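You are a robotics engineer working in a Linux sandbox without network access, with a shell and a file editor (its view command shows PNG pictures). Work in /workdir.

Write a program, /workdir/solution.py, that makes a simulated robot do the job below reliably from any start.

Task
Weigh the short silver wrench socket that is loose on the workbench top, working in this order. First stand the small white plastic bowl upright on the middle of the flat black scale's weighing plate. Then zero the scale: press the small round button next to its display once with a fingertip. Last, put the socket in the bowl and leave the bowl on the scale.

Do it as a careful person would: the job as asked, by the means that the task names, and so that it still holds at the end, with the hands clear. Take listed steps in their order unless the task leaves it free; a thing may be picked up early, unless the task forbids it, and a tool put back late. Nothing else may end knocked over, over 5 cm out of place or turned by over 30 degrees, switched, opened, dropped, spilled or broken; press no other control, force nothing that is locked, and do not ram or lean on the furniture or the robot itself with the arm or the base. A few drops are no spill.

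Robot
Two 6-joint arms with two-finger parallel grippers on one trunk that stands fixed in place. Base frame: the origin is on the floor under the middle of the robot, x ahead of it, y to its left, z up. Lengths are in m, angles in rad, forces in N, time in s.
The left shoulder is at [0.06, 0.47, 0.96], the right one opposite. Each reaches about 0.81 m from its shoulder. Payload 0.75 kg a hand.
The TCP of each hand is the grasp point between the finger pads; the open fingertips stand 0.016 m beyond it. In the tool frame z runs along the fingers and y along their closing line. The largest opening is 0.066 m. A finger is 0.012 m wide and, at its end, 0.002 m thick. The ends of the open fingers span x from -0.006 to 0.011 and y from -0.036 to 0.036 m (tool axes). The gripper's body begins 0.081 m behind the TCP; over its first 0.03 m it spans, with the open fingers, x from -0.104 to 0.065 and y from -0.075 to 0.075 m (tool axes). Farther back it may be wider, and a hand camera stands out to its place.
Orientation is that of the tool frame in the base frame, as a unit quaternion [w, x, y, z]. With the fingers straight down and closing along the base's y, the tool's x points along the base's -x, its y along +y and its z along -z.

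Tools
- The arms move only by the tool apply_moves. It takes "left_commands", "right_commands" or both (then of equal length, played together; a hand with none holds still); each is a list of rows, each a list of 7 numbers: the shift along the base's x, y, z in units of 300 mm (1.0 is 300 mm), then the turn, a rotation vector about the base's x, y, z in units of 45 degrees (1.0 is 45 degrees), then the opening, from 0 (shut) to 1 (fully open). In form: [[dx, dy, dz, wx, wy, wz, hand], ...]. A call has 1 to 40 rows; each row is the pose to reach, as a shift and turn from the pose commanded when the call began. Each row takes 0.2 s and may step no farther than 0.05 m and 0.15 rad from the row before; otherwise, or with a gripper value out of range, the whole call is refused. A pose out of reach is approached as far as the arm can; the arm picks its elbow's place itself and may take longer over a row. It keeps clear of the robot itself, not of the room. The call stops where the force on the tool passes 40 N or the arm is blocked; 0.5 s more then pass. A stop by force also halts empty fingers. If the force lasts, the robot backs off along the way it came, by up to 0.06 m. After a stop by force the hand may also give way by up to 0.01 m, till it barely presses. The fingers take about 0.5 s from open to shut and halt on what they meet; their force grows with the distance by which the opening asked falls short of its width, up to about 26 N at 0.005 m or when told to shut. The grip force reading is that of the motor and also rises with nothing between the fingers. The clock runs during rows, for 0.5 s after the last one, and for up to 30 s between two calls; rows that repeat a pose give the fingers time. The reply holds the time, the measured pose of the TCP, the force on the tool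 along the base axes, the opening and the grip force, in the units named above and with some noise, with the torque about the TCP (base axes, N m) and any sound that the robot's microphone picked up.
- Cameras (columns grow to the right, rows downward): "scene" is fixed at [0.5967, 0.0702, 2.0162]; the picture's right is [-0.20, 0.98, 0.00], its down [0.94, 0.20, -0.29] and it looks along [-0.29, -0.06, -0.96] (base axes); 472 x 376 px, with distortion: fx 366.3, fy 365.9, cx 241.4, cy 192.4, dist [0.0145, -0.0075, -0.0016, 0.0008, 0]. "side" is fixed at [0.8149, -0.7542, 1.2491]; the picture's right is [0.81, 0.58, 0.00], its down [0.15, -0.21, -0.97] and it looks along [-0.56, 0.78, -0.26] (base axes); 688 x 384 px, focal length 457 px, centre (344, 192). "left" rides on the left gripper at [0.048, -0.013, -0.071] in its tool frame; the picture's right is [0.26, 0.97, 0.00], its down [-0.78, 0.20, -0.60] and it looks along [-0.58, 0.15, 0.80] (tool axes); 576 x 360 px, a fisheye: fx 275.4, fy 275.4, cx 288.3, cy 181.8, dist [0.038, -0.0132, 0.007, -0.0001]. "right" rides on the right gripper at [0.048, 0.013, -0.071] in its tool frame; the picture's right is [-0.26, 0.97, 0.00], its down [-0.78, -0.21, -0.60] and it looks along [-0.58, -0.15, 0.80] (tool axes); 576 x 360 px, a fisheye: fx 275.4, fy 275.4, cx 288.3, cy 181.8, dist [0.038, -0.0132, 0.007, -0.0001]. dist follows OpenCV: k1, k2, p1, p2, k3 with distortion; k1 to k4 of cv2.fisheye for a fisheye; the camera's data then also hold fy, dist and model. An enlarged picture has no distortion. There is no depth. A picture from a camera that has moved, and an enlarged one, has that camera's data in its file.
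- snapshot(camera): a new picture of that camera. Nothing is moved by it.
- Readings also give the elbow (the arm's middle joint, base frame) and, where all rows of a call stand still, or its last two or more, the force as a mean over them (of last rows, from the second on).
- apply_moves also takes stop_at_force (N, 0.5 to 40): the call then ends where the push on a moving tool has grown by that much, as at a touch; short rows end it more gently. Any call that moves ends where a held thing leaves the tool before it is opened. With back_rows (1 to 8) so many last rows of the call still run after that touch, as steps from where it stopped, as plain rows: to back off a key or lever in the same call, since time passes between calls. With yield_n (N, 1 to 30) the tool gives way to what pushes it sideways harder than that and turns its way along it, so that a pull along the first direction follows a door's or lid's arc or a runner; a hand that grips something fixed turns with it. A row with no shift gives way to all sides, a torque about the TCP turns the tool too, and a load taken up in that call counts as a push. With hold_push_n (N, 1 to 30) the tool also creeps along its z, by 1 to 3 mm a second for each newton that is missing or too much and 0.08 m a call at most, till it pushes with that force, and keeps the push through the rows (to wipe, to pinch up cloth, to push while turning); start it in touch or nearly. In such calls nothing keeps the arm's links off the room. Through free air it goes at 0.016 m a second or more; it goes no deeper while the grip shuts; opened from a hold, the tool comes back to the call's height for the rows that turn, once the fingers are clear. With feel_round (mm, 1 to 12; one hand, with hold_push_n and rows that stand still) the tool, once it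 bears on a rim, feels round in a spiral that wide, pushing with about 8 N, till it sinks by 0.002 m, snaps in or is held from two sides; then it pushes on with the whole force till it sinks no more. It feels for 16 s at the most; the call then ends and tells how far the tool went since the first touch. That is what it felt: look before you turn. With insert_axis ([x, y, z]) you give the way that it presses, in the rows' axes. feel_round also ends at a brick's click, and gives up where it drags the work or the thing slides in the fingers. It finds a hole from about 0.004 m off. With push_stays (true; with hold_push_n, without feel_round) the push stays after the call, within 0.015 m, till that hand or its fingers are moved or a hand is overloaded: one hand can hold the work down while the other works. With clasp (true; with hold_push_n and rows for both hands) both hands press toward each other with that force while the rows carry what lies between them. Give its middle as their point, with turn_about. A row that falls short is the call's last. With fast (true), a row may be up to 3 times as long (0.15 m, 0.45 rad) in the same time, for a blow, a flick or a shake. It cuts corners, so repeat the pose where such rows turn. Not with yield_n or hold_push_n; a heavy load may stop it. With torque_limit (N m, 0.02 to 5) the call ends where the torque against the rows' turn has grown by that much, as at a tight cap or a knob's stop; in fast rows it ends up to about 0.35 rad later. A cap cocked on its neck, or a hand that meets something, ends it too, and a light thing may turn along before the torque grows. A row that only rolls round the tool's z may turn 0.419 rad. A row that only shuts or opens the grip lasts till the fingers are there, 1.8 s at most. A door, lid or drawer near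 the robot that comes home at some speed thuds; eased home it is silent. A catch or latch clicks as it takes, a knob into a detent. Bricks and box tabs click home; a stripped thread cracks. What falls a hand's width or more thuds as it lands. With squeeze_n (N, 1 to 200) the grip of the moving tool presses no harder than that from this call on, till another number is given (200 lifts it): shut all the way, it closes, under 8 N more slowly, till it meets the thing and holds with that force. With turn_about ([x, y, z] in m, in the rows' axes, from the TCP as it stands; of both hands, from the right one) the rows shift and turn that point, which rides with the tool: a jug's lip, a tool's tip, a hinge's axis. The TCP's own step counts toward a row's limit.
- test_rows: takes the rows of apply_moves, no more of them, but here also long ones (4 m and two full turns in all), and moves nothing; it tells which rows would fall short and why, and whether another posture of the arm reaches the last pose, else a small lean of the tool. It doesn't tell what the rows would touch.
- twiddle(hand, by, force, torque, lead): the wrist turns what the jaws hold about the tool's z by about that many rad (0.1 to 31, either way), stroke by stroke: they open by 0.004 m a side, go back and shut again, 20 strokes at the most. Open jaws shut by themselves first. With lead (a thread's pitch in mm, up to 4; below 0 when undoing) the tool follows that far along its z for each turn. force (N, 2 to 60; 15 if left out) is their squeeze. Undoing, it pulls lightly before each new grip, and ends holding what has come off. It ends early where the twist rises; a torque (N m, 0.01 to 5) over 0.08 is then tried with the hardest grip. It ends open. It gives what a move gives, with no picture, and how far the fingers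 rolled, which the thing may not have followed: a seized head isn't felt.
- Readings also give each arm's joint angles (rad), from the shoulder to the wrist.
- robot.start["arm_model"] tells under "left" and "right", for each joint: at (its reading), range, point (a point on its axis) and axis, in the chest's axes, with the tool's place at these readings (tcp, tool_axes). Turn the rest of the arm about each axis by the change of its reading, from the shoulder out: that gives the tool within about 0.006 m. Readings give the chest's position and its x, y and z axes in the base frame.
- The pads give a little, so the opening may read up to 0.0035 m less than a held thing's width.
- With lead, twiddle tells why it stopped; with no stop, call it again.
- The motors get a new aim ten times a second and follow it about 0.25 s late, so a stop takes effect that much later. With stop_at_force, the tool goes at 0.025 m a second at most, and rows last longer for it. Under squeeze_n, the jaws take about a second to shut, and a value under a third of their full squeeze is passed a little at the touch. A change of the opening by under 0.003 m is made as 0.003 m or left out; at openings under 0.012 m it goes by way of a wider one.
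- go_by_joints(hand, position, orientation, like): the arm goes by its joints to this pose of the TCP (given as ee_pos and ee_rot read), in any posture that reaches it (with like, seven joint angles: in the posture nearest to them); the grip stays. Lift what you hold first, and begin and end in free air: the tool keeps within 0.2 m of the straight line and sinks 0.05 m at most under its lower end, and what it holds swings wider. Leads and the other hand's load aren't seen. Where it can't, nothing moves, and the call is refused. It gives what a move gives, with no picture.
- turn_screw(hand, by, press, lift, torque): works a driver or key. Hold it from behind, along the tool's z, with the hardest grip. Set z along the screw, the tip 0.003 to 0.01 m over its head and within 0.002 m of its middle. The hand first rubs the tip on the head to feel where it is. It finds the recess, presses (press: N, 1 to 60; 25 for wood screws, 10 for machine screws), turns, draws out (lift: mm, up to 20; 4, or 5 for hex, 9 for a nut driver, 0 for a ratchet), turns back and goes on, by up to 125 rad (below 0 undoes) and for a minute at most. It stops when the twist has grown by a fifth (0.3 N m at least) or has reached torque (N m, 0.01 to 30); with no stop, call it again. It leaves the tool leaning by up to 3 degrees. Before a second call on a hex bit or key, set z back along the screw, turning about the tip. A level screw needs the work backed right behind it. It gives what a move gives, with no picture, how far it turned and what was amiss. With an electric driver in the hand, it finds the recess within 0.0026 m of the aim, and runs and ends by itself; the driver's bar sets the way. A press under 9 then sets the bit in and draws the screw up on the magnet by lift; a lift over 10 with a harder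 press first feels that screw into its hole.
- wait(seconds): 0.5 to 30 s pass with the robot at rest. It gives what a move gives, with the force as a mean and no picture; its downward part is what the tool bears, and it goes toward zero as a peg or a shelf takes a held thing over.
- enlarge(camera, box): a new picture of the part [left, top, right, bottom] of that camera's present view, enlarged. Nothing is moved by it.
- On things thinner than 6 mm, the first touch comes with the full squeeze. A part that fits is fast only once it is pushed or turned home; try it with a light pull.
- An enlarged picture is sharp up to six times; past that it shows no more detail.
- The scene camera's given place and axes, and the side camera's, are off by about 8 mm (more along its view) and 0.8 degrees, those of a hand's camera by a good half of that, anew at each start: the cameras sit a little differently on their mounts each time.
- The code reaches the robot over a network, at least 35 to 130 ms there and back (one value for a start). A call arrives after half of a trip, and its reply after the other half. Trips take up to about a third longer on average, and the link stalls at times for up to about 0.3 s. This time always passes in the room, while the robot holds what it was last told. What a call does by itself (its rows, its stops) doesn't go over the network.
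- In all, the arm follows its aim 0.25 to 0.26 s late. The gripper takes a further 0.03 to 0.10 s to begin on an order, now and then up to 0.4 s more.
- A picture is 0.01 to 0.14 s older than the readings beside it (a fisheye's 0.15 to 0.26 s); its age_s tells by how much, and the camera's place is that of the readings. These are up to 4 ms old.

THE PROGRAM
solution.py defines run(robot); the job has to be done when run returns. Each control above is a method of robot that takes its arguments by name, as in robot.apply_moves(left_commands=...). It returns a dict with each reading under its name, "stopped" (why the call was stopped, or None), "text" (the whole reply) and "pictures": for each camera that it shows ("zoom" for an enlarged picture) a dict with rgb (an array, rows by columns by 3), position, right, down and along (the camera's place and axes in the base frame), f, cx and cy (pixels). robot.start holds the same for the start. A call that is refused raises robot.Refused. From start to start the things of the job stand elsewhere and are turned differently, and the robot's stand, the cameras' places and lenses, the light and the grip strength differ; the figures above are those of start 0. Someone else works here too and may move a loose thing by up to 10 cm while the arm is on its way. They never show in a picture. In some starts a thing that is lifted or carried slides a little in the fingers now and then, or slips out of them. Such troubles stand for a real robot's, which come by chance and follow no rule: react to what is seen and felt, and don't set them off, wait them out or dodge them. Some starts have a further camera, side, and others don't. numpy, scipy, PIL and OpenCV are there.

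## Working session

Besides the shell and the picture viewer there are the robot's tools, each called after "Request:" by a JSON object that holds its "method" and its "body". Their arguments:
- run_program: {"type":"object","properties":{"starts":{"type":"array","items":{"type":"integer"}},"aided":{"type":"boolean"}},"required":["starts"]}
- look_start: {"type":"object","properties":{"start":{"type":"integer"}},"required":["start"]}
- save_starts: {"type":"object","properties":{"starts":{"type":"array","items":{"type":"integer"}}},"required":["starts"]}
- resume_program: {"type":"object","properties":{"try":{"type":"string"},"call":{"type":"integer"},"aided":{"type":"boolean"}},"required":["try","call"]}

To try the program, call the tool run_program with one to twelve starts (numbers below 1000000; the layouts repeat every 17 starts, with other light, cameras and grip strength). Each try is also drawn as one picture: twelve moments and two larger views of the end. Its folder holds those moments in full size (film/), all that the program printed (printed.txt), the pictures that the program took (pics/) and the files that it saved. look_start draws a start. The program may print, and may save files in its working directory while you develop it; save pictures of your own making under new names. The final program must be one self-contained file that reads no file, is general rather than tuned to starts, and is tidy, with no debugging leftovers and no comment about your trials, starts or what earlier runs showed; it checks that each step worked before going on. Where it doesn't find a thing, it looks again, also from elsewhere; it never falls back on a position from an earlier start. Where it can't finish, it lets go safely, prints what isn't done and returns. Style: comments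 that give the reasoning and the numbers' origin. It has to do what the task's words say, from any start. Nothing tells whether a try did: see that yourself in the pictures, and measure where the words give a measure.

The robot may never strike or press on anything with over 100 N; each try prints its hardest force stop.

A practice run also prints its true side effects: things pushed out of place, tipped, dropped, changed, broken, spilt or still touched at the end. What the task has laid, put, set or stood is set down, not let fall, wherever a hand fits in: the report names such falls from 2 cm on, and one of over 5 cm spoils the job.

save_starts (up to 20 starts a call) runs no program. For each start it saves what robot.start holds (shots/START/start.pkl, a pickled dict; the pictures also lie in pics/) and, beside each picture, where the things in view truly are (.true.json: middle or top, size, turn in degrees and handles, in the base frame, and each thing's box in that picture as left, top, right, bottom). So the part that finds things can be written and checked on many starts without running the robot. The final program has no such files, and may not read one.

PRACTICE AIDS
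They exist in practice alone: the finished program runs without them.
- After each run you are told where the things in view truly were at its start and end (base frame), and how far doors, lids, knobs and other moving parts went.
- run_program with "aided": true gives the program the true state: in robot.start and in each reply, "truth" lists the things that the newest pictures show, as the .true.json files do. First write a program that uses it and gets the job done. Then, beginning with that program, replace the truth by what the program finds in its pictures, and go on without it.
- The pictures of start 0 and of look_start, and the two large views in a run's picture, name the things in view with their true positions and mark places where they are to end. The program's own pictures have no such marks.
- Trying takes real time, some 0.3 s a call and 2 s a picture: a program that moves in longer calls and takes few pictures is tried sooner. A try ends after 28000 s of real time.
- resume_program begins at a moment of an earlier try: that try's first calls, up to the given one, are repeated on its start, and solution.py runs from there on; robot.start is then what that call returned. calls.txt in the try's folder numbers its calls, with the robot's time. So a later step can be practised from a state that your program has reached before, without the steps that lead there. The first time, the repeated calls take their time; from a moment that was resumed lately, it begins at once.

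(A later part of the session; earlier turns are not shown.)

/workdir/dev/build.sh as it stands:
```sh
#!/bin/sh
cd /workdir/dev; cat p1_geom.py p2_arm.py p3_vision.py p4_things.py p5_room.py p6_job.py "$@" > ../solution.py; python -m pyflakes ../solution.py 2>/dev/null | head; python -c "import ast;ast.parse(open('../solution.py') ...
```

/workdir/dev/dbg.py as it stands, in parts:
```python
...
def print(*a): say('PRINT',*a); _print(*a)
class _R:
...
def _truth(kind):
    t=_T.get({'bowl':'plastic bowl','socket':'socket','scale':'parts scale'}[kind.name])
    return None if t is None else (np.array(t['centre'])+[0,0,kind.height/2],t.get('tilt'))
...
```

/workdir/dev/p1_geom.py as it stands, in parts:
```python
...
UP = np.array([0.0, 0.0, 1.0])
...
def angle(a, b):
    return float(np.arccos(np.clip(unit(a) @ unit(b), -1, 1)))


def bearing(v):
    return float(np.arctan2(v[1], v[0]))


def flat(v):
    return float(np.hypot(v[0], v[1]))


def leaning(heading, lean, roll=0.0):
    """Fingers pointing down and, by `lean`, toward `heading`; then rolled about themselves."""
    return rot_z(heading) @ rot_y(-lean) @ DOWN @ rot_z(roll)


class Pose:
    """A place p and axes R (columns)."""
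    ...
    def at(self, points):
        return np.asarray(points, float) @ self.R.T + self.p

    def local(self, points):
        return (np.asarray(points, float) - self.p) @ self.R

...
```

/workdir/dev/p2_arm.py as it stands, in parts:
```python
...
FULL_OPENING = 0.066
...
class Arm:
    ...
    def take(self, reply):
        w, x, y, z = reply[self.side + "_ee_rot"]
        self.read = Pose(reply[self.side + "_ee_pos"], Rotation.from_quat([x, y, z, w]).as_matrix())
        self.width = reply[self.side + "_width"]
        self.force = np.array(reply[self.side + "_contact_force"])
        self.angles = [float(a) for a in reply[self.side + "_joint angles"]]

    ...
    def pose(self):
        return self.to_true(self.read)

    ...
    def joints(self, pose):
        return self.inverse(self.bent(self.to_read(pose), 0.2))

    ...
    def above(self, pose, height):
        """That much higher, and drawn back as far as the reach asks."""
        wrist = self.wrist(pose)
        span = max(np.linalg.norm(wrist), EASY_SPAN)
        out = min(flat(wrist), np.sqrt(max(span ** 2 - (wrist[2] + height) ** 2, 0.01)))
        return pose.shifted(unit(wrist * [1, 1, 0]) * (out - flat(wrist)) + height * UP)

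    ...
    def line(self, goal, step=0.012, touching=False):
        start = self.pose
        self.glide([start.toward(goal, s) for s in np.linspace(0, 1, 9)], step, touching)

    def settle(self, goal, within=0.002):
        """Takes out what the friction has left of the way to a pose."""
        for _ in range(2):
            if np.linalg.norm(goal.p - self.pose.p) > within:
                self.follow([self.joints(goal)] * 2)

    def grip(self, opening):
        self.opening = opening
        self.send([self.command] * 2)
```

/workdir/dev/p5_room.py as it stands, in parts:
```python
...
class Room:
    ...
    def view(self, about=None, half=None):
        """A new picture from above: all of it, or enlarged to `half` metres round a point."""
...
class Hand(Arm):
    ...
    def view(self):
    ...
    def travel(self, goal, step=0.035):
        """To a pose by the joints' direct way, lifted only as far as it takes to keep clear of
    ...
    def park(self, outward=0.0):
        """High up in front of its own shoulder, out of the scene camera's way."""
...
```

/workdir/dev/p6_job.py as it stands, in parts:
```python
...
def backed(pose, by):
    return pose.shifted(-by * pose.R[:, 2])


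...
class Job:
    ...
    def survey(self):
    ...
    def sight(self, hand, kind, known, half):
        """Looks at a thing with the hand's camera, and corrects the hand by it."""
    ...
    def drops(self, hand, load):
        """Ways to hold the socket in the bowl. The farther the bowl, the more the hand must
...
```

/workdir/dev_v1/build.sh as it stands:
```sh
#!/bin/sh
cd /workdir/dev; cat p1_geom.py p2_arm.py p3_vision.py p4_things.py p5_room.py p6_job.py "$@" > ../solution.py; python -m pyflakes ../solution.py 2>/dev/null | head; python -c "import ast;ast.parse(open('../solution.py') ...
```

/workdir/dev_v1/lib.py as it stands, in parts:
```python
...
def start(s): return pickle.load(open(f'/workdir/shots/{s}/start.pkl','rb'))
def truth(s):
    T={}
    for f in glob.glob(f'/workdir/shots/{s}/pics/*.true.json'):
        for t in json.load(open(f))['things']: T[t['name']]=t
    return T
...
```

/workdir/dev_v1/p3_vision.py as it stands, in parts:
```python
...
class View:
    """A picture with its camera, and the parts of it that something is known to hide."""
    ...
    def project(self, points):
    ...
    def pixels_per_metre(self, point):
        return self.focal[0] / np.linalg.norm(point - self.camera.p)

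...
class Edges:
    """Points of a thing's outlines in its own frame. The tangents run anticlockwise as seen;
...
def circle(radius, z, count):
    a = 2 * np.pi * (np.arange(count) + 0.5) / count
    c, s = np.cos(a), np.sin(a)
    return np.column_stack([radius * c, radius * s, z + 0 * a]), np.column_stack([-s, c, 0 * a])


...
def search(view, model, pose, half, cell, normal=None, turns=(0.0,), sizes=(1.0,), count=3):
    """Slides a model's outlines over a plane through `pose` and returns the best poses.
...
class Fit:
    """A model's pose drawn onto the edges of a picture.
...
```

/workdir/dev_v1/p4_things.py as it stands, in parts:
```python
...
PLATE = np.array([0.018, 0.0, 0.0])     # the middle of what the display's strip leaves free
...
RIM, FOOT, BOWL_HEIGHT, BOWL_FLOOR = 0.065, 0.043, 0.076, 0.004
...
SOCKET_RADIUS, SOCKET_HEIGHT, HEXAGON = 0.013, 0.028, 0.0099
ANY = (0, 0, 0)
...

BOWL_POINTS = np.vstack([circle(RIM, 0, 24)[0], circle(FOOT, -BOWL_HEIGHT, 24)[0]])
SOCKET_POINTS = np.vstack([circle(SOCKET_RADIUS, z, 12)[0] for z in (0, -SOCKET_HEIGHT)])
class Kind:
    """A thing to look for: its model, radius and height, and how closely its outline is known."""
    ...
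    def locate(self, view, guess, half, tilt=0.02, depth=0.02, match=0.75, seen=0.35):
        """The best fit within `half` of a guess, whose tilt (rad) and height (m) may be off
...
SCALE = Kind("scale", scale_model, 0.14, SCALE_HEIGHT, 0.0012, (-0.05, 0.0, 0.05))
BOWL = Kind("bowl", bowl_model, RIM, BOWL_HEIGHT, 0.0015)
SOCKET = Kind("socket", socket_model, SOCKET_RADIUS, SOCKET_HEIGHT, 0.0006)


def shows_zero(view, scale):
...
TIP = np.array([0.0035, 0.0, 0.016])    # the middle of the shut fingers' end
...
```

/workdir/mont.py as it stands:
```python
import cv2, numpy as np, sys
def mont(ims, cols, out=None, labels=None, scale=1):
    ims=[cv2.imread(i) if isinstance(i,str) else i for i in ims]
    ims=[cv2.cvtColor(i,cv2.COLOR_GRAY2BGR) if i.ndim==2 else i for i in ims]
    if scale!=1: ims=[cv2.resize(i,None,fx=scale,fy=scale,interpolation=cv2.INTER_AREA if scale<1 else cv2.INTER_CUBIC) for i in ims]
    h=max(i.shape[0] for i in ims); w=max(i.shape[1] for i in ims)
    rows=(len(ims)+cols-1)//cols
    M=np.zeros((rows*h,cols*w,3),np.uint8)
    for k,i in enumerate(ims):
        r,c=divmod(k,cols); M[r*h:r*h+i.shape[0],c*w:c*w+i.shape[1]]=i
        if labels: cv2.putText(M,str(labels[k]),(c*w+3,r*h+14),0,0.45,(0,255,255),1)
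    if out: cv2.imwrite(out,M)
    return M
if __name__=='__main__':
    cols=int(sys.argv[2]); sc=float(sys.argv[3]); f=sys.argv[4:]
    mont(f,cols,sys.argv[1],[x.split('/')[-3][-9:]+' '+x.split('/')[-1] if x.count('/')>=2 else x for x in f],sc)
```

View /workdir/m.png

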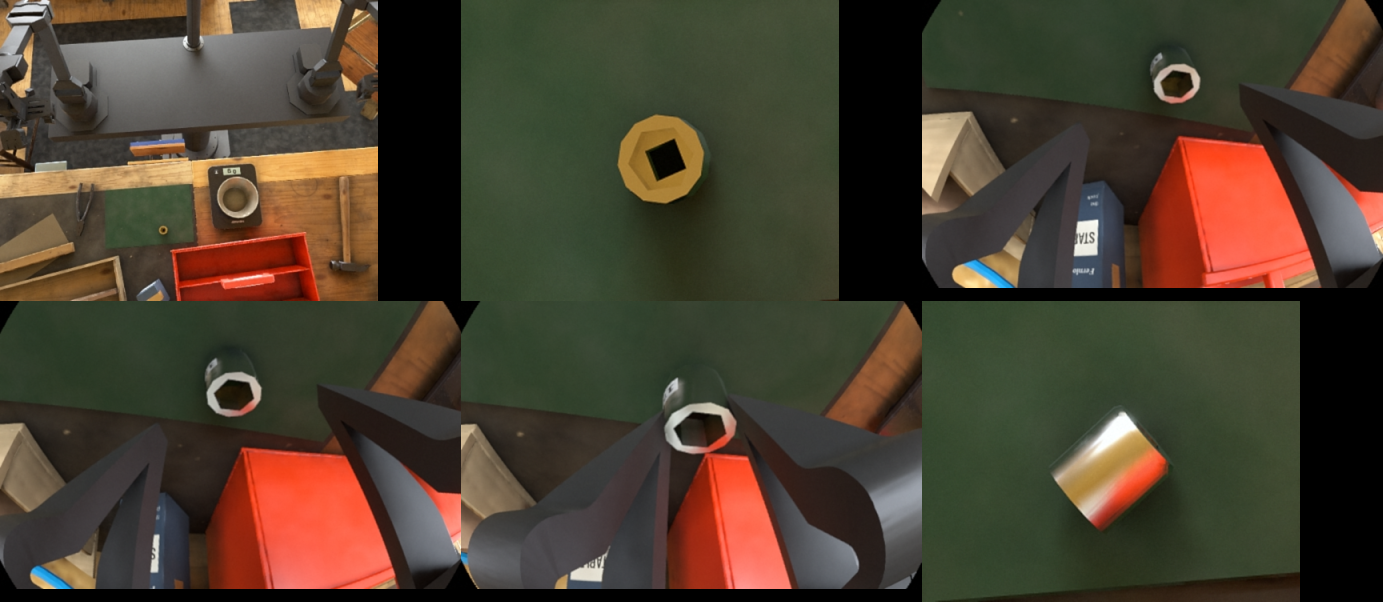

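```bash
cd /workdir/dev; cat > e7.py <<'E'

def run(robot):
    DATA=[]
    try: _exp(_R(robot),DATA)
    except Exception: print(traceback.format_exc())
    pickle.dump(DATA,open('data.pkl','wb')); pickle.dump(_LAG,open('lag.pkl','wb'))
def _exp(robot,DATA):
    job=Job(robot); job.survey(); room=job.room; hand=job.hands[1]
    off=room.scale.p-_truth(SCALE)[0]
    rng=np.random.default_rng(int(abs(off[0])*1e6))
    def now():
        t=_T['socket']; return np.array(t['centre'])+off,t['tilt'],np.radians(t['yaw'])
    def keep(tag,v):
        DATA.append(dict(tag=tag,pic=_VIEWS[-1],camera=(v.camera.p,v.camera.R),covers=list(v.covers),now=now(),tool=(hand.pose.p,hand.pose.R),width=hand.width,scale=(room.scale.p,room.scale.R),bench=room.bench))
    def move(name,place,lean0,lean1,turn,first=False):
        hand.opening=FULL_OPENING; hand.park()
        keep(name+' whole',room.view()); c,tilt,yaw=now(); keep(name+' zoom',room.view(c,0.06))
        h=bearing(c-hand.shoulder); roll=0
        if tilt>45: roll=(h-yaw+np.pi/4)%(np.pi/2)-np.pi/4
        R=leaning(h,lean0,roll); take=Pose(c-(0.005 if tilt>45 else -0.002)*UP-R@TIP,R)
        hand.travel(hand.above(backed(take,0.04),0.04))
        if first: job.sight(hand,SOCKET,Pose(c+0.014*UP),0.04)
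        keep(name+' far',hand.view())
        hand.line(hand.above(backed(take,0.02),0.015))
        if first: job.sight(hand,SOCKET,Pose(c+0.014*UP),0.015)
        keep(name+' near',hand.view())
        if place is None: return
        hand.opening=0.055; hand.line(take,0.008); hand.settle(take); hand.grip(0.0)
        held=hand.pose.local(c); w=hand.width
        hand.line(hand.above(hand.pose,0.03)); keep(name+' held',hand.view())
        R=leaning(bearing(place-hand.shoulder),lean1,roll+turn); leave=Pose(place-R@held,R)
        hand.line(hand.above(leave,0.04),0.02); hand.line(hand.above(leave,0.01)); hand.line(leave,0.005,touching=True)
        hand.grip(w+0.015); hand.line(hand.above(hand.pose,0.06))
    s=room.scale; b=room.bench
    def P(x,y,z): p=s.at([x,y,0]); p[2]=b+z; return p
    move('up mat',P(-0.07,-0.125,0.016),0.25,0.25,0,True)
    move('up wood',P(-0.02,-0.02,0.033),0.25,0.25,0)
    move('up plate',P(-0.04,-0.25,0.030),0.62,-0.35,0)
    move('ly mat',P(-0.07,-0.125,0.017),0.15,0.15,rng.uniform(-.7,.7))
    move('ly wood',P(-0.02,-0.02,0.034),0.25,0.25,rng.uniform(-.7,.7))
    move('ly plate',P(0.03,-0.125,0.019),0.25,0.25,rng.uniform(-.7,.7))
    move('ly between',P(0.05,-0.27,0.022),0.25,0.25,rng.uniform(-.7,.7))
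    move('ly mat2',None,0.25,0.25,0)
E
./build.sh dbg.py e7.py; for s in $(seq 0 16); do python - <<E
import json,glob
for f in glob.glob('/workdir/shots/$s/pics/*scene*.true.json'):
    T={t['name']:t for t in json.load(open(f))['things']}
    print($s,T['parts scale']['centre'][:2],T['plastic bowl']['centre'][:2],T['socket']['centre'][:2])
E
done
```

```text
0 [0.47, -0.11] [0.417, 0.069] [0.533, -0.36]
1 [0.47, -0.06] [0.431, 0.132] [0.532, -0.309]
2 [0.47, -0.06] [0.464, 0.12] [0.551, -0.286]
3 [0.57, -0.06] [0.512, 0.129] [0.661, -0.343]
4 [0.47, 0.09] [0.461, 0.274] [0.568, -0.161]
5 [0.52, -0.06] [0.477, 0.134] [0.613, -0.349]
6 [0.47, 0.09] [0.434, 0.258] [0.474, -0.132]
7 [0.52, -0.11] [0.54, 0.066] [0.602, -0.416]
8 [0.52, -0.06] [0.453, 0.124] [0.588, -0.306]
9 [0.47, 0.09] [0.442, 0.288] [0.552, -0.254]
10 [0.47, 0.09] [0.427, 0.261] [0.558, -0.171]
11 [0.52, -0.06] [0.558, 0.128] [0.505, -0.253]
12 [0.52, -0.11] [0.565, 0.082] [0.632, -0.428]
13 [0.52, -0.01] [0.546, 0.167] [0.532, -0.201]
14 [0.47, 0.09] [0.485, 0.262] [0.441, -0.161]
15 [0.47, 0.09] [0.396, 0.276] [0.507, -0.205]
16 [0.57, -0.01] [0.54, 0.166] [0.576, -0.328]
```

Request:
{"method": "run_program", "body": {"starts": [0,1], "aided": true}}

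```text
start 0: the program ran to its end; ended at 207 s after 154 calls; force stops 0; side effects: none; picture: runs/011_start0/film.png
truly, at the start (base frame, m): plastic bowl middle [0.417, 0.069, 0.938], turned -72.0 degrees; parts scale pan top [0.488, -0.11, 0.918], turned -90.0 degrees; parts scale tare button middle [0.384, -0.165, 0.919], slid to -0.0 (shut 0.0, open 0.002); socket middle [0.533, -0.36, 0.92], turned 90.0 degrees; parts scale middle [0.47, -0.11, 0.909], turned -90.0 degrees; woodworking vise jaw middle [0.275, -0.37, 0.835], slid to 0.0 (shut -0.12, open 0.044); green mat middle [0.515, -0.41, 0.904], turned -90.0 degrees; ball-peen hammer middle [0.568, 0.425, 0.913], turned -6.0 degrees
truly, at the end (base frame, m): plastic bowl middle [0.417, 0.069, 0.938], turned -72.0 degrees; parts scale pan top [0.488, -0.11, 0.918], turned -90.0 degrees; parts scale tare button middle [0.384, -0.165, 0.919], slid to -0.0 (shut 0.0, open 0.002); socket middle [0.521, -0.386, 0.919], turned 54.0 degrees; green mat middle [0.515, -0.41, 0.904], turned -90.0 degrees; pliers jaw middle [0.473, -0.623, 0.908], turned to 0.0 degrees (shut 0.0, open 28.0); staple box middle [0.765, -0.395, 0.965], turned -62.0 degrees; combination pliers middle [0.475, -0.643, 0.908], turned -8.0 degrees; woodworking vise jaw middle [0.275, -0.37, 0.835], slid to 0.0 (shut -0.12, open 0.044); parts scale middle [0.47, -0.11, 0.909], turned -90.0 degrees; tool caddy middle [0.725, -0.124, 0.995], turned -87.0 degrees; wooden tote middle [0.775, -0.715, 0.969], turned -80.0 degrees; wooden lath middle [0.63, -0.81, 0.913], turned -78.0 degrees
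truly, parts that move: parts scale tare button slides from 0 (shut) to 2 (open) mm: -0 at the start, -0 to -0 on the way, -0 at the end; woodworking vise jaw slides from -120 (shut) to 44 (open) mm: 0 at the start, 0 to 0 on the way, 0 at the end; pliers jaw turns from 0 (shut) to 28 (open) degrees: 0 at the start, 0 to 0 on the way, 0 at the end; woodworking vise handle turns from 0 (shut) to 360 (open) degrees: 0 at the start, 0 to 0 on the way, 0 at the end

start 1: the program ran to its end; ended at 226 s after 156 calls; force stops 0; side effects: none; picture: runs/011_start1/film.png
truly, at the start (base frame, m): plastic bowl middle [0.431, 0.132, 0.938], turned 100.0 degrees; parts scale pan top [0.488, -0.06, 0.918], turned -90.0 degrees; parts scale tare button middle [0.384, -0.115, 0.919], slid to -0.0 (shut 0.0, open 0.002); socket middle [0.532, -0.309, 0.92], turned 131.0 degrees; parts scale middle [0.47, -0.06, 0.909], turned -90.0 degrees; woodworking vise jaw middle [0.275, -0.32, 0.835], slid to 0.0 (shut -0.12, open 0.044); green mat middle [0.515, -0.36, 0.904], turned -90.0 degrees
truly, at the end (base frame, m): plastic bowl middle [0.431, 0.132, 0.938], turned 100.0 degrees; parts scale pan top [0.488, -0.06, 0.918], turned -90.0 degrees; parts scale tare button middle [0.384, -0.115, 0.919], slid to -0.0 (shut 0.0, open 0.002); socket middle [0.52, -0.33, 0.919], turned -177.0 degrees; green mat middle [0.515, -0.36, 0.904], turned -90.0 degrees; staple box middle [0.765, -0.345, 0.965], turned -62.0 degrees; pliers jaw middle [0.473, -0.573, 0.908], turned to 0.0 degrees (shut 0.0, open 28.0); woodworking vise jaw middle [0.275, -0.32, 0.835], slid to 0.0 (shut -0.12, open 0.044); combination pliers middle [0.475, -0.593, 0.908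], turned -8.0 degrees; parts scale middle [0.47, -0.06, 0.909], turned -90.0 degrees; tool caddy middle [0.725, -0.074, 0.995], turned -87.0 degrees; woodworking vise handle middle [0.222, -0.324, 0.741], turned to 0.0 degrees (shut 0.0, open 360.0); wooden tote middle [0.775, -0.665, 0.969], turned -80.0 degrees; wooden lath middle [0.63, -0.76, 0.913], turned -78.0 degrees
truly, parts that move: parts scale tare button slides from 0 (shut) to 2 (open) mm: -0 at the start, -0 to -0 on the way, -0 at the end; woodworking vise jaw slides from -120 (shut) to 44 (open) mm: 0 at the start, 0 to 0 on the way, 0 at the end; pliers jaw turns from 0 (shut) to 28 (open) degrees: 0 at the start, 0 to 0 on the way, 0 at the end; woodworking vise handle turns from 0 (shut) to 360 (open) degrees: 0 at the start, 0 to 0 on the way, 0 at the end
```

```bash
cd /workdir/dev; cat > sock.py <<'E'
exec(open('/workdir/dev/lib.py').read())
def load(run):
    D=pickle.load(open(f'/workdir/runs/{run}/data.pkl','rb'))
    for d in D:
        v=View(d['pic'],Pose(*d['camera'])); v.covers=d['covers']; d['view']=v; d['run']=run
    return D
def crop(d,h=0.035,n=170):
    v=d['view']; c=d['now'][0]; uv=v.project(c); r=h*v.pixels_per_metre(c)
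    M=np.array([[n/(2*r),0,n/2-uv[0]*n/(2*r)],[0,n/(2*r),n/2-uv[1]*n/(2*r)]])
    return cv2.warpAffine(v.rgb[:,:,::-1].astype(np.uint8),M,(n,n),flags=cv2.INTER_CUBIC),M
E
python - <<'E'
exec(open('/workdir/dev/sock.py').read())
ims=[];lab=[]
for run in ('011_start0','011_start1'):
    D=load(run)
    for t in ('zoom','far','near'):
        for d in D:
            if d['tag'].endswith(t): ims.append(crop(d)[0]); lab.append(d['tag']+' %d'%d['now'][1])
mont(ims,8,'/workdir/m.png',lab)
E
grep -h "PRINT\|CALL" /workdir/runs/011_start*/log.txt
```

```text
(no output)
```

View /workdir/m.png

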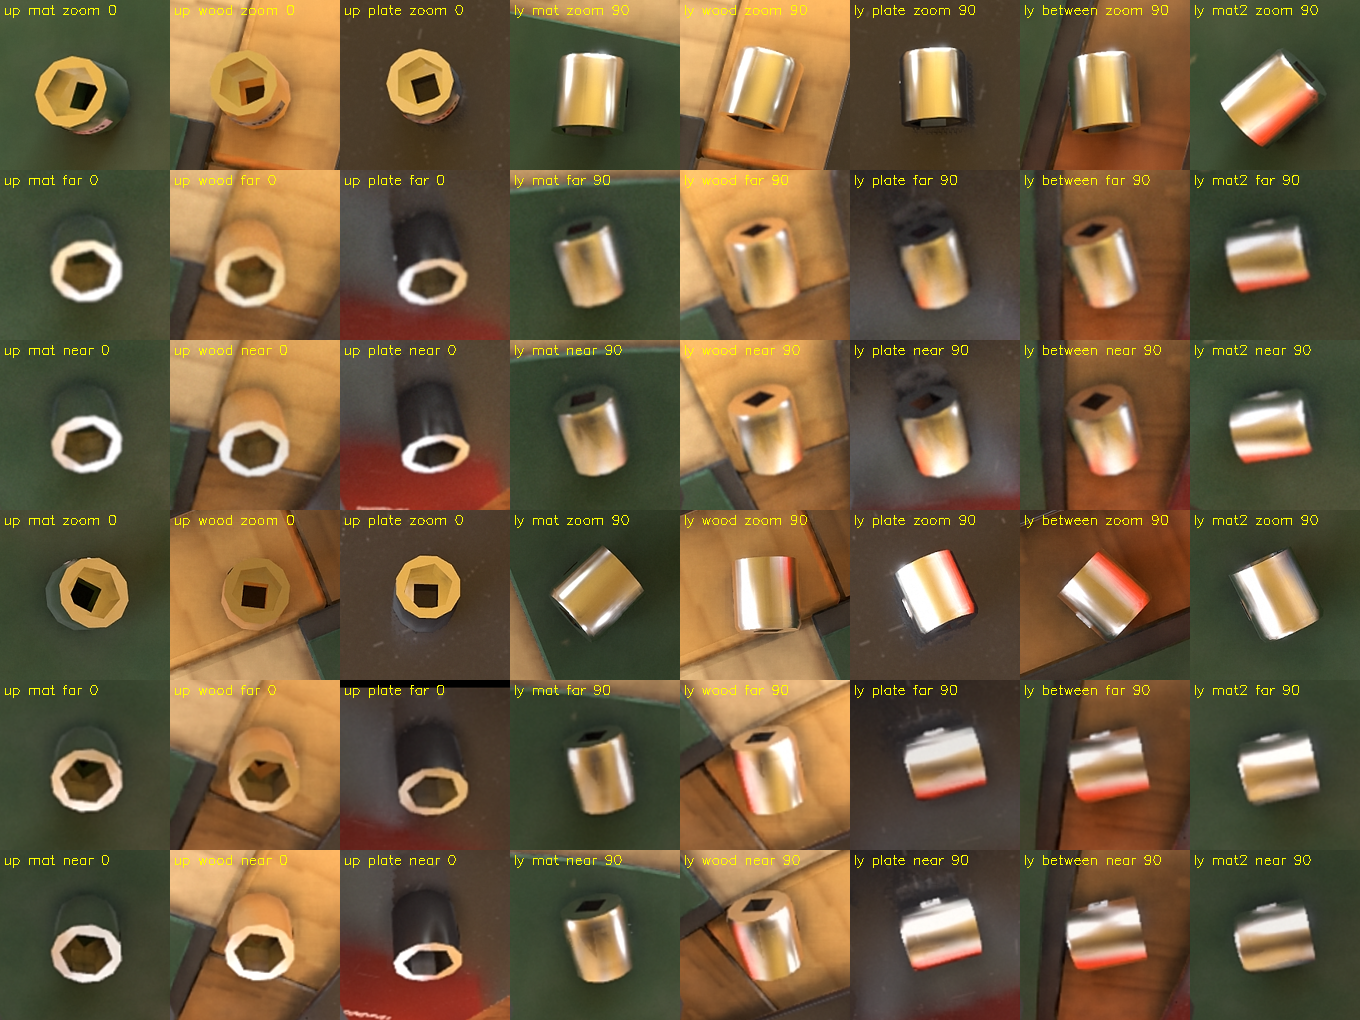

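```bash
cd /workdir/dev; python - <<'E'
s=open('p4_things.py').read()
s=s.replace('''BOWL_POINTS =''','''def lying_model(eye):
    """The socket on its side, its axis along x. Chrome mirrors the bench, so only the band
    that mirrors the room shows: about 50 degrees to each side of the mid-way to the eye."""
    middle = 0.5 * np.arctan2(eye[1], eye[2] + SOCKET_RADIUS)

    def skin(x, a):
        return np.column_stack(np.broadcast_arrays(
            x, SOCKET_RADIUS * np.sin(middle + a), SOCKET_RADIUS * (np.cos(middle + a) - 1)))

    a, x = np.radians(np.linspace(-45, 45, 12)), 0.4 * SOCKET_HEIGHT * np.linspace(-1, 1, 7)
    ends = [(skin(end, a), skin(end, a + 0.01) - skin(end, a), ANY)
            for end in (-SOCKET_HEIGHT / 2, SOCKET_HEIGHT / 2)]
    sides = [(skin(x, side), np.tile([1, 0, 0], (len(x), 1)), ANY) for side in np.radians([-52, 52])]
    return Edges(*ends, *sides)


BOWL_POINTS =''')
s=s.replace('''SOCKET_HEIGHT, 0.0006)
''','''SOCKET_HEIGHT, 0.0006)
LYING = Kind("socket", lying_model, 0.019, 2 * SOCKET_RADIUS, 0.0007, np.radians(np.arange(-90, 90, 10)))
''')
open('p4_things.py','w').write(s)
E
cat > t_sock.py <<'E'
exec(open('/workdir/dev/sock.py').read())
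import time
_fits=[]; _Fi=Fit.__init__
def _fi(s,*a,**k): _Fi(s,*a,**k); _fits.append(s)
Fit.__init__=_fi
rng=np.random.default_rng(0)
ims=[];lab=[]
for run in sys.argv[1:]:
    D=load(run)
    for t in ('zoom','far','near'):
        for d in D:
            if not d['tag'].endswith(t): continue
            c,tilt,yaw=d['now']; v=d['view']; line=run[-2:]+' %-16s'%d['tag']
            for K in (SOCKET,LYING):
                del _fits[:]; top=c+K.height/2*UP
                half={'zoom':0.03,'far':0.04,'near':0.015}[t]
                g=Pose(top+np.r_[rng.uniform(-.3,.3,2)*half,0])
                t0=time.time()
                K.locate(v,g,half,**({} if t=='zoom' else dict(tilt=0.06,depth=0.4*half)))
                F=sorted(_fits,key=lambda f:-f.score); f=F[0]
                other=max([x.score for x in F if np.linalg.norm(v.project(x.pose.p)-v.project(top))>0.02*v.pixels_per_metre(top)],default=0)
                right=(K is LYING)==(tilt>45)
                if right:
                    line+=' * %.2f (%.2f) err %s yaw %.0f %.1fs'%(f.score,other,np.round((f.pose.p-top)*1e3),np.degrees((bearing(f.pose.R[:,0])-yaw+np.pi/4)%(np.pi/2)-np.pi/4) if K is LYING else 0,time.time()-t0)
                    im,M=crop(d)
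                    for p,h in zip(v.project(f.pose.at(f.marks[3])),f.marks[1]): cv2.circle(im,tuple(np.rint(M@np.r_[p,1]).astype(int).tolist()),2,(0,255,0) if h else (0,0,255),-1)
                    ims.append(im); lab.append(d['tag']+' %.2f'%f.score)
                else: line+='   wrong kind %.2f'%f.score
            print(line)
mont(ims,8,'/workdir/m.png',lab)
E
python t_sock.py 011_start0 011_start1
```

```text
t0 up mat zoom      * 0.86 (0.12) err [4. 3. 4.] yaw 0 0.1s   wrong kind 0.45
t0 up wood zoom     * 0.62 (0.26) err [3. 0. 5.] yaw 0 0.1s   wrong kind 0.63
t0 up plate zoom    * 0.88 (0.19) err [2. 1. 5.] yaw 0 0.1s   wrong kind 0.63
t0 ly mat zoom        wrong kind 0.33 * 0.87 (0.00) err [ 4.  0. -2.] yaw -2 0.1s
t0 ly wood zoom       wrong kind 0.29 * 0.87 (0.61) err [ 5.  1. 15.] yaw 3 0.1s
t0 ly plate zoom      wrong kind 0.33 * 0.89 (0.00) err [2. 0. 4.] yaw 3 0.1s
t0 ly between zoom    wrong kind 0.26 * 0.89 (0.00) err [ 3.  0. -1.] yaw 1 0.1s
t0 ly mat2 zoom       wrong kind 0.38 * 0.68 (0.00) err [ 4. -1. -2.] yaw 5 0.1s
t0 up mat far       * 0.98 (0.04) err [-0.  0.  0.] yaw 0 0.1s   wrong kind 0.63
t0 up wood far      * 1.00 (0.21) err [ 2. -2.  2.] yaw 0 0.1s   wrong kind 0.63
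t0 up plate far     * 1.00 (0.00) err [-0.  1.  1.] yaw 0 0.1s   wrong kind 0.68
t0 ly mat far         wrong kind 0.36 * 1.00 (0.00) err [-1. -3.  4.] yaw -1 0.1s
t0 ly wood far        wrong kind 0.36 * 0.92 (0.00) err [ 4. -0. -3.] yaw -6 0.1s
t0 ly plate far       wrong kind 0.31 * 1.00 (0.00) err [-0. -2.  4.] yaw 0 0.1s
t0 ly between far     wrong kind 0.36 * 1.00 (0.00) err [ 2. -1. -0.] yaw 1 0.1s
t0 ly mat2 far        wrong kind 0.36 * 1.00 (0.00) err [ 0. -1.  2.] yaw -1 0.1s
t0 up mat near      * 1.00 (0.10) err [-0.  0.  0.] yaw 0 0.1s   wrong kind 0.58
t0 up wood near     * 1.00 (0.00) err [ 2. -1.  1.] yaw 0 0.1s   wrong kind 0.61
t0 up plate near    * 1.00 (0.00) err [-0.  2.  0.] yaw 0 0.1s   wrong kind 0.71
t0 ly mat near        wrong kind 0.40 * 1.00 (0.00) err [-1. -2.  3.] yaw -1 0.1s
t0 ly wood near       wrong kind 0.43 * 0.87 (0.00) err [ 3. -0. -1.] yaw 1 0.1s
t0 ly plate near      wrong kind 0.33 * 1.00 (0.00) err [-1. -1.  4.] yaw 0 0.1s
t0 ly between near    wrong kind 0.45 * 0.76 (0.00) err [ 3.  0. -1.] yaw 1 0.1s
t0 ly mat2 near       wrong kind 0.40 * 0.97 (0.00) err [0. 1. 1.] yaw -0 0.1s
t1 up mat zoom      * 0.81 (0.12) err [-0.  0.  2.] yaw 0 0.1s   wrong kind 0.53
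t1 up wood zoom     * 0.64 (0.17) err [-2. -1. 17.] yaw 0 0.1s   wrong kind 0.63
t1 up plate zoom    * 0.86 (0.24) err [ 1.  1. -2.] yaw 0 0.1s   wrong kind 0.53
t1 ly mat zoom        wrong kind 0.36 * 0.97 (0.00) err [-1. -0. 11.] yaw -0 0.1s
t1 ly wood zoom       wrong kind 0.33 * 0.95 (0.55) err [-3. -2. 23.] yaw -1 0.1s
t1 ly plate zoom      wrong kind 0.33 * 0.87 (0.00) err [-3. -3. 16.] yaw -0 0.1s
t1 ly between zoom    wrong kind 0.38 * 0.87 (0.66) err [ 1.  1. -2.] yaw 5 0.1s
t1 ly mat2 zoom       wrong kind 0.33 * 0.92 (0.00) err [ 2. -0. -3.] yaw -2 0.1s
t1 up mat far       * 1.00 (0.00) err [ 0. -0.  0.] yaw 0 0.1s   wrong kind 0.66
t1 up wood far      * 0.79 (0.26) err [-1.  3.  0.] yaw 0 0.1s   wrong kind 0.71
t1 up plate far     * 1.00 (0.33) err [-0.  1.  1.] yaw 0 0.1s   wrong kind 0.71
t1 ly mat far         wrong kind 0.36 * 1.00 (0.00) err [ 1.  2. -2.] yaw -2 0.1s
t1 ly wood far        wrong kind 0.31 * 0.87 (0.00) err [-2.  1.  2.] yaw -2 0.1s
t1 ly plate far       wrong kind 0.36 * 0.87 (0.00) err [-2.  3. -0.] yaw -2 0.1s
t1 ly between far     wrong kind 0.31 * 0.87 (0.00) err [-2.  0. -2.] yaw -5 0.1s
t1 ly mat2 far        wrong kind 0.36 * 0.92 (0.00) err [ 2.  1. -0.] yaw -3 0.1s
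t1 up mat near      * 1.00 (0.10) err [ 0.  0. -0.] yaw 0 0.1s   wrong kind 0.58
t1 up wood near     * 1.00 (0.00) err [-1.  1. -1.] yaw 0 0.1s   wrong kind 0.66
t1 up plate near    * 1.00 (0.00) err [-0. -1. -0.] yaw 0 0.1s   wrong kind 0.68
t1 ly mat near        wrong kind 0.33 * 0.95 (0.00) err [ 1.  1. -2.] yaw -2 0.1s
t1 ly wood near       wrong kind 0.36 * 0.92 (0.00) err [-2. -1.  1.] yaw -2 0.1s
t1 ly plate near      wrong kind 0.45 * 0.82 (0.00) err [-0.  2. -2.] yaw -2 0.1s
t1 ly between near    wrong kind 0.38 * 0.87 (0.00) err [ 1.  1. -2.] yaw -3 0.1s
t1 ly mat2 near       wrong kind 0.33 * 0.89 (0.00) err [ 2. -1. -1.] yaw -3 0.1s
```

View /workdir/m.png

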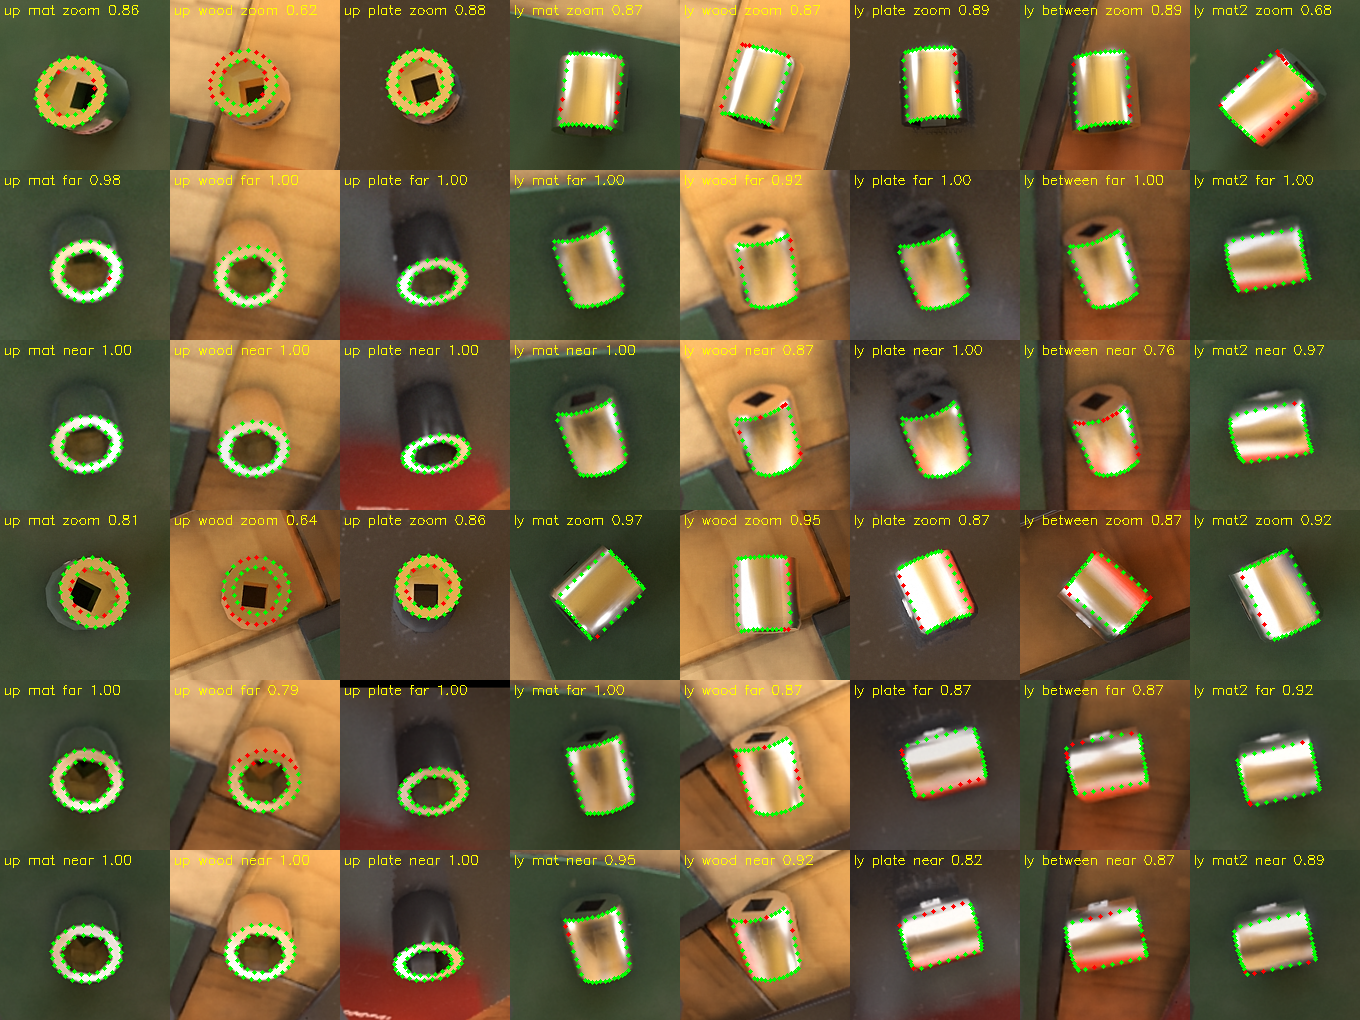

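```bash
cd /workdir/runs; python - <<'E'
import sys,glob,re
sys.path.insert(0,'/workdir')
from mont import mont
f=[]
for r in ('008_start0','009_start1','009_start2','009_start3','009_start4','009_start5','009_start7'):
    L=open(r+'/log.txt').read().split('\n')
    k=[i for i,l in enumerate(L) if 'grip 0.03' in l]
    for i in k:
        l=[x for x in L[:i] if 'locate' in x][-1]; n=int(re.search(r'#(\d+)',l).group(1)); f.append(f'{r}/fit_{n:03d}_bowl.jpg')
print(f)
mont(f[:9],3,'/workdir/m.png',[x[:10] for x in f],0.7)
E
cd /workdir/dev; cat > t_drop.py <<'E'
exec(open('/workdir/dev/lib.py').read())
class Fake:
    def __init__(s,d): s.start=d
for s in (5,13,3,16,4):
    T=truth(s); job=Job(Fake(start(s))); room=job.room
    room.scale=Pose(np.array(T['parts scale']['centre'])+0.009*UP); room.bench=0.9
    room.bowl=Pose(room.scale.at(PLATE)+BOWL_HEIGHT*UP)
    for hand in job.hands:
        out=[]
        for lean in (0.1,0.3):
          for ov in (0.012,0.008):
            sock=Pose([0,0,0]); R=leaning(0,lean); take=Pose(sock.p-(ov-0.003)*UP-R@(TIP-[0,0,0.003]),R)
            b=min(job.drops(hand,take.local(SOCKET_POINTS)),key=lambda o:o[0],default=None)
            out.append(None if b is None else '%.0fmm L%.0f b%.2f'%(b[2]*1e3,np.degrees(angle(b[1].R[:,2],-UP)),hand.joints(b[1])[2]))
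        print(s,hand.side,'%.3f'%flat(room.bowl.p-hand.shoulder),out)
E
python t_drop.py
```

```text
['008_start0/fit_022_bowl.jpg', '008_start0/fit_062_bowl.jpg', '009_start1/fit_024_bowl.jpg', '009_start1/fit_049_bowl.jpg', '009_start1/fit_091_bowl.jpg', '009_start2/fit_022_bowl.jpg', '009_start2/fit_064_bowl.jpg', '009_start3/fit_037_bowl.jpg', '009_start3/fit_062_bowl.jpg', '009_start4/fit_022_bowl.jpg', '009_start5/fit_023_bowl.jpg', '009_start5/fit_051_bowl.jpg', '009_start5/fit_092_bowl.jpg', '009_start7/fit_022_bowl.jpg', '009_start7/fit_064_bowl.jpg']
5 left 0.713 ['34mm L42 b0.31', '30mm L42 b0.26', '34mm L42 b0.30', '30mm L42 b0.33']
5 right 0.630 ['0mm L22 b0.27', '0mm L22 b0.27', '0mm L22 b0.26', '0mm L22 b0.24']
13 left 0.677 ['22mm L36 b0.26', '20mm L32 b0.28', '22mm L36 b0.24', '20mm L32 b0.25']
13 right 0.663 ['16mm L32 b0.28', '14mm L32 b0.31', '16mm L32 b0.27', '12mm L32 b0.29']
3 left 0.748 [None, None, None, None]
3 right 0.669 ['20mm L34 b0.30', '18mm L28 b0.25', '20mm L34 b0.29', '16mm L34 b0.32']
16 left 0.714 ['34mm L42 b0.31', '30mm L42 b0.26', '34mm L42 b0.30', '30mm L42 b0.33']
16 right 0.700 ['30mm L38 b0.31', '26mm L38 b0.25', '30mm L38 b0.30', '26mm L38 b0.33']
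4 left 0.572 ['0mm L10 b0.57', '0mm L10 b0.56', '0mm L10 b0.56', '0mm L10 b0.54']
4 right 0.705 ['30mm L40 b0.27', '28mm L38 b0.25', '32mm L40 b0.34', '26mm L38 b0.22'][ WARN:0@0.012] global loadsave.cpp:275 findDecoder imread_('008_start0/fit_062_bowl.jpg'): can't open/read file: check file path/integrity
[ WARN:0@0.016] global loadsave.cpp:275 findDecoder imread_('009_start1/fit_091_bowl.jpg'): can't open/read file: check file path/integrity
[ WARN:0@0.019] global loadsave.cpp:275 findDecoder imread_('009_start2/fit_064_bowl.jpg'): can't open/read file: check file path/integrity
Traceback (most recent call last):
  File "<stdin>", line 11, in <module>
  File "/workdir/mont.py", line 4, in mont
    ims=[cv2.cvtColor(i,cv2.COLOR_GRAY2BGR) if i.ndim==2 else i for i in ims]
                                               ^^^^^^
AttributeError: 'NoneType' object has no attribute 'ndim'
```

View /workdir/m.png

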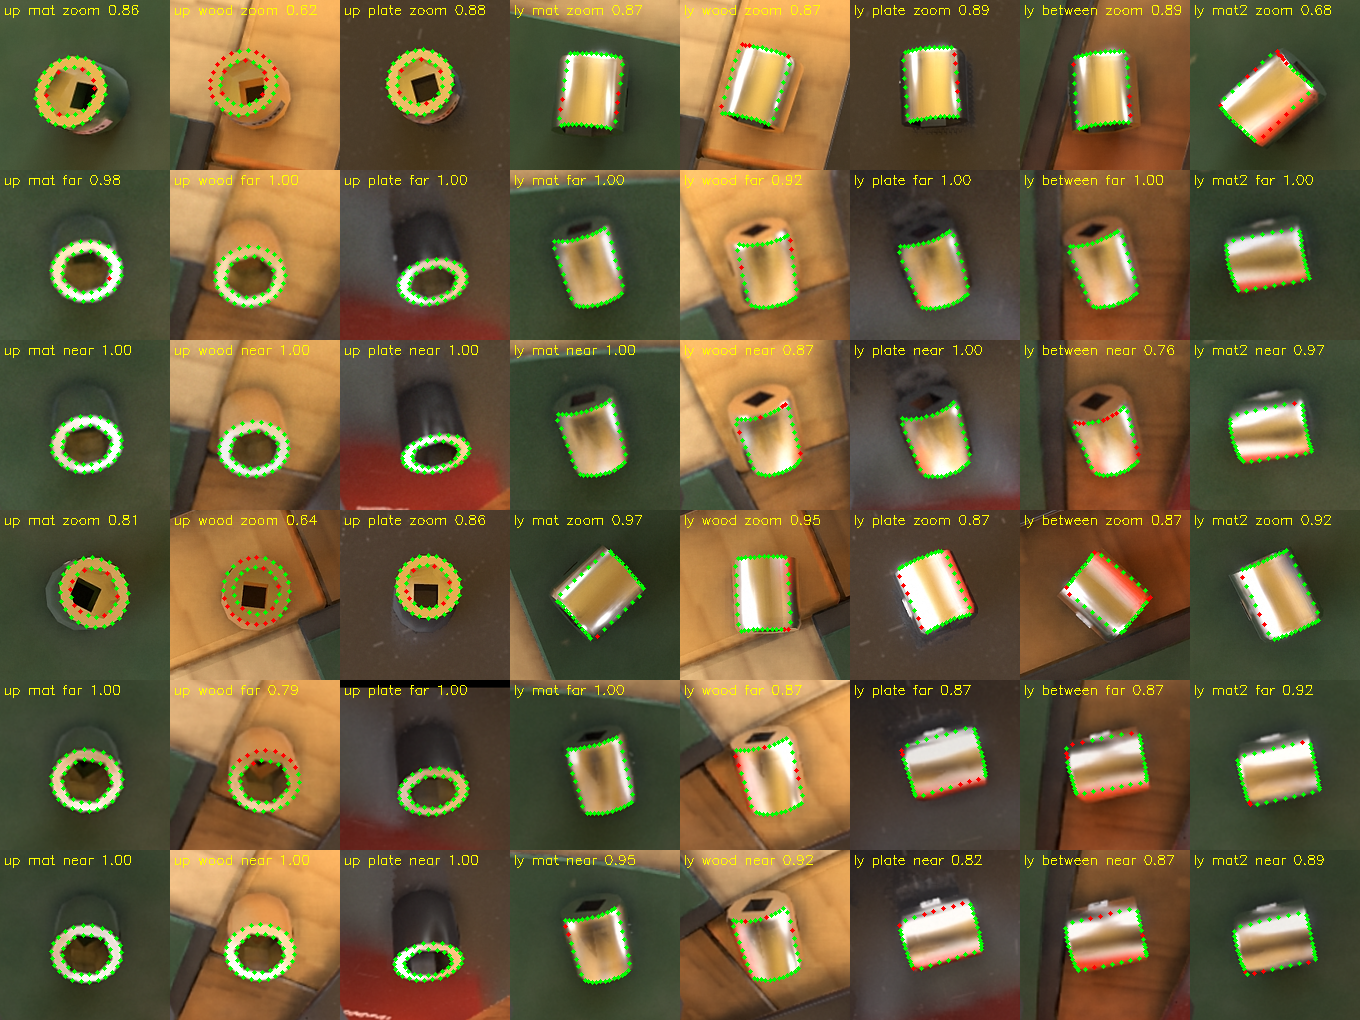

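```bash
cd /workdir/runs; python /workdir/mont.py /workdir/m.png 3 0.7 008_start0/fit_022_bowl.jpg 009_start1/fit_024_bowl.jpg 009_start1/fit_049_bowl.jpg 009_start3/fit_037_bowl.jpg 009_start4/fit_022_bowl.jpg 009_start7/fit_022_bowl.jpg $(ls 009_start7/fit_*bowl.jpg | tail -1) $(ls 009_start5/fit_*bowl.jpg | tail -1) 009_start5/film/11*
```

```text
(no output)
```

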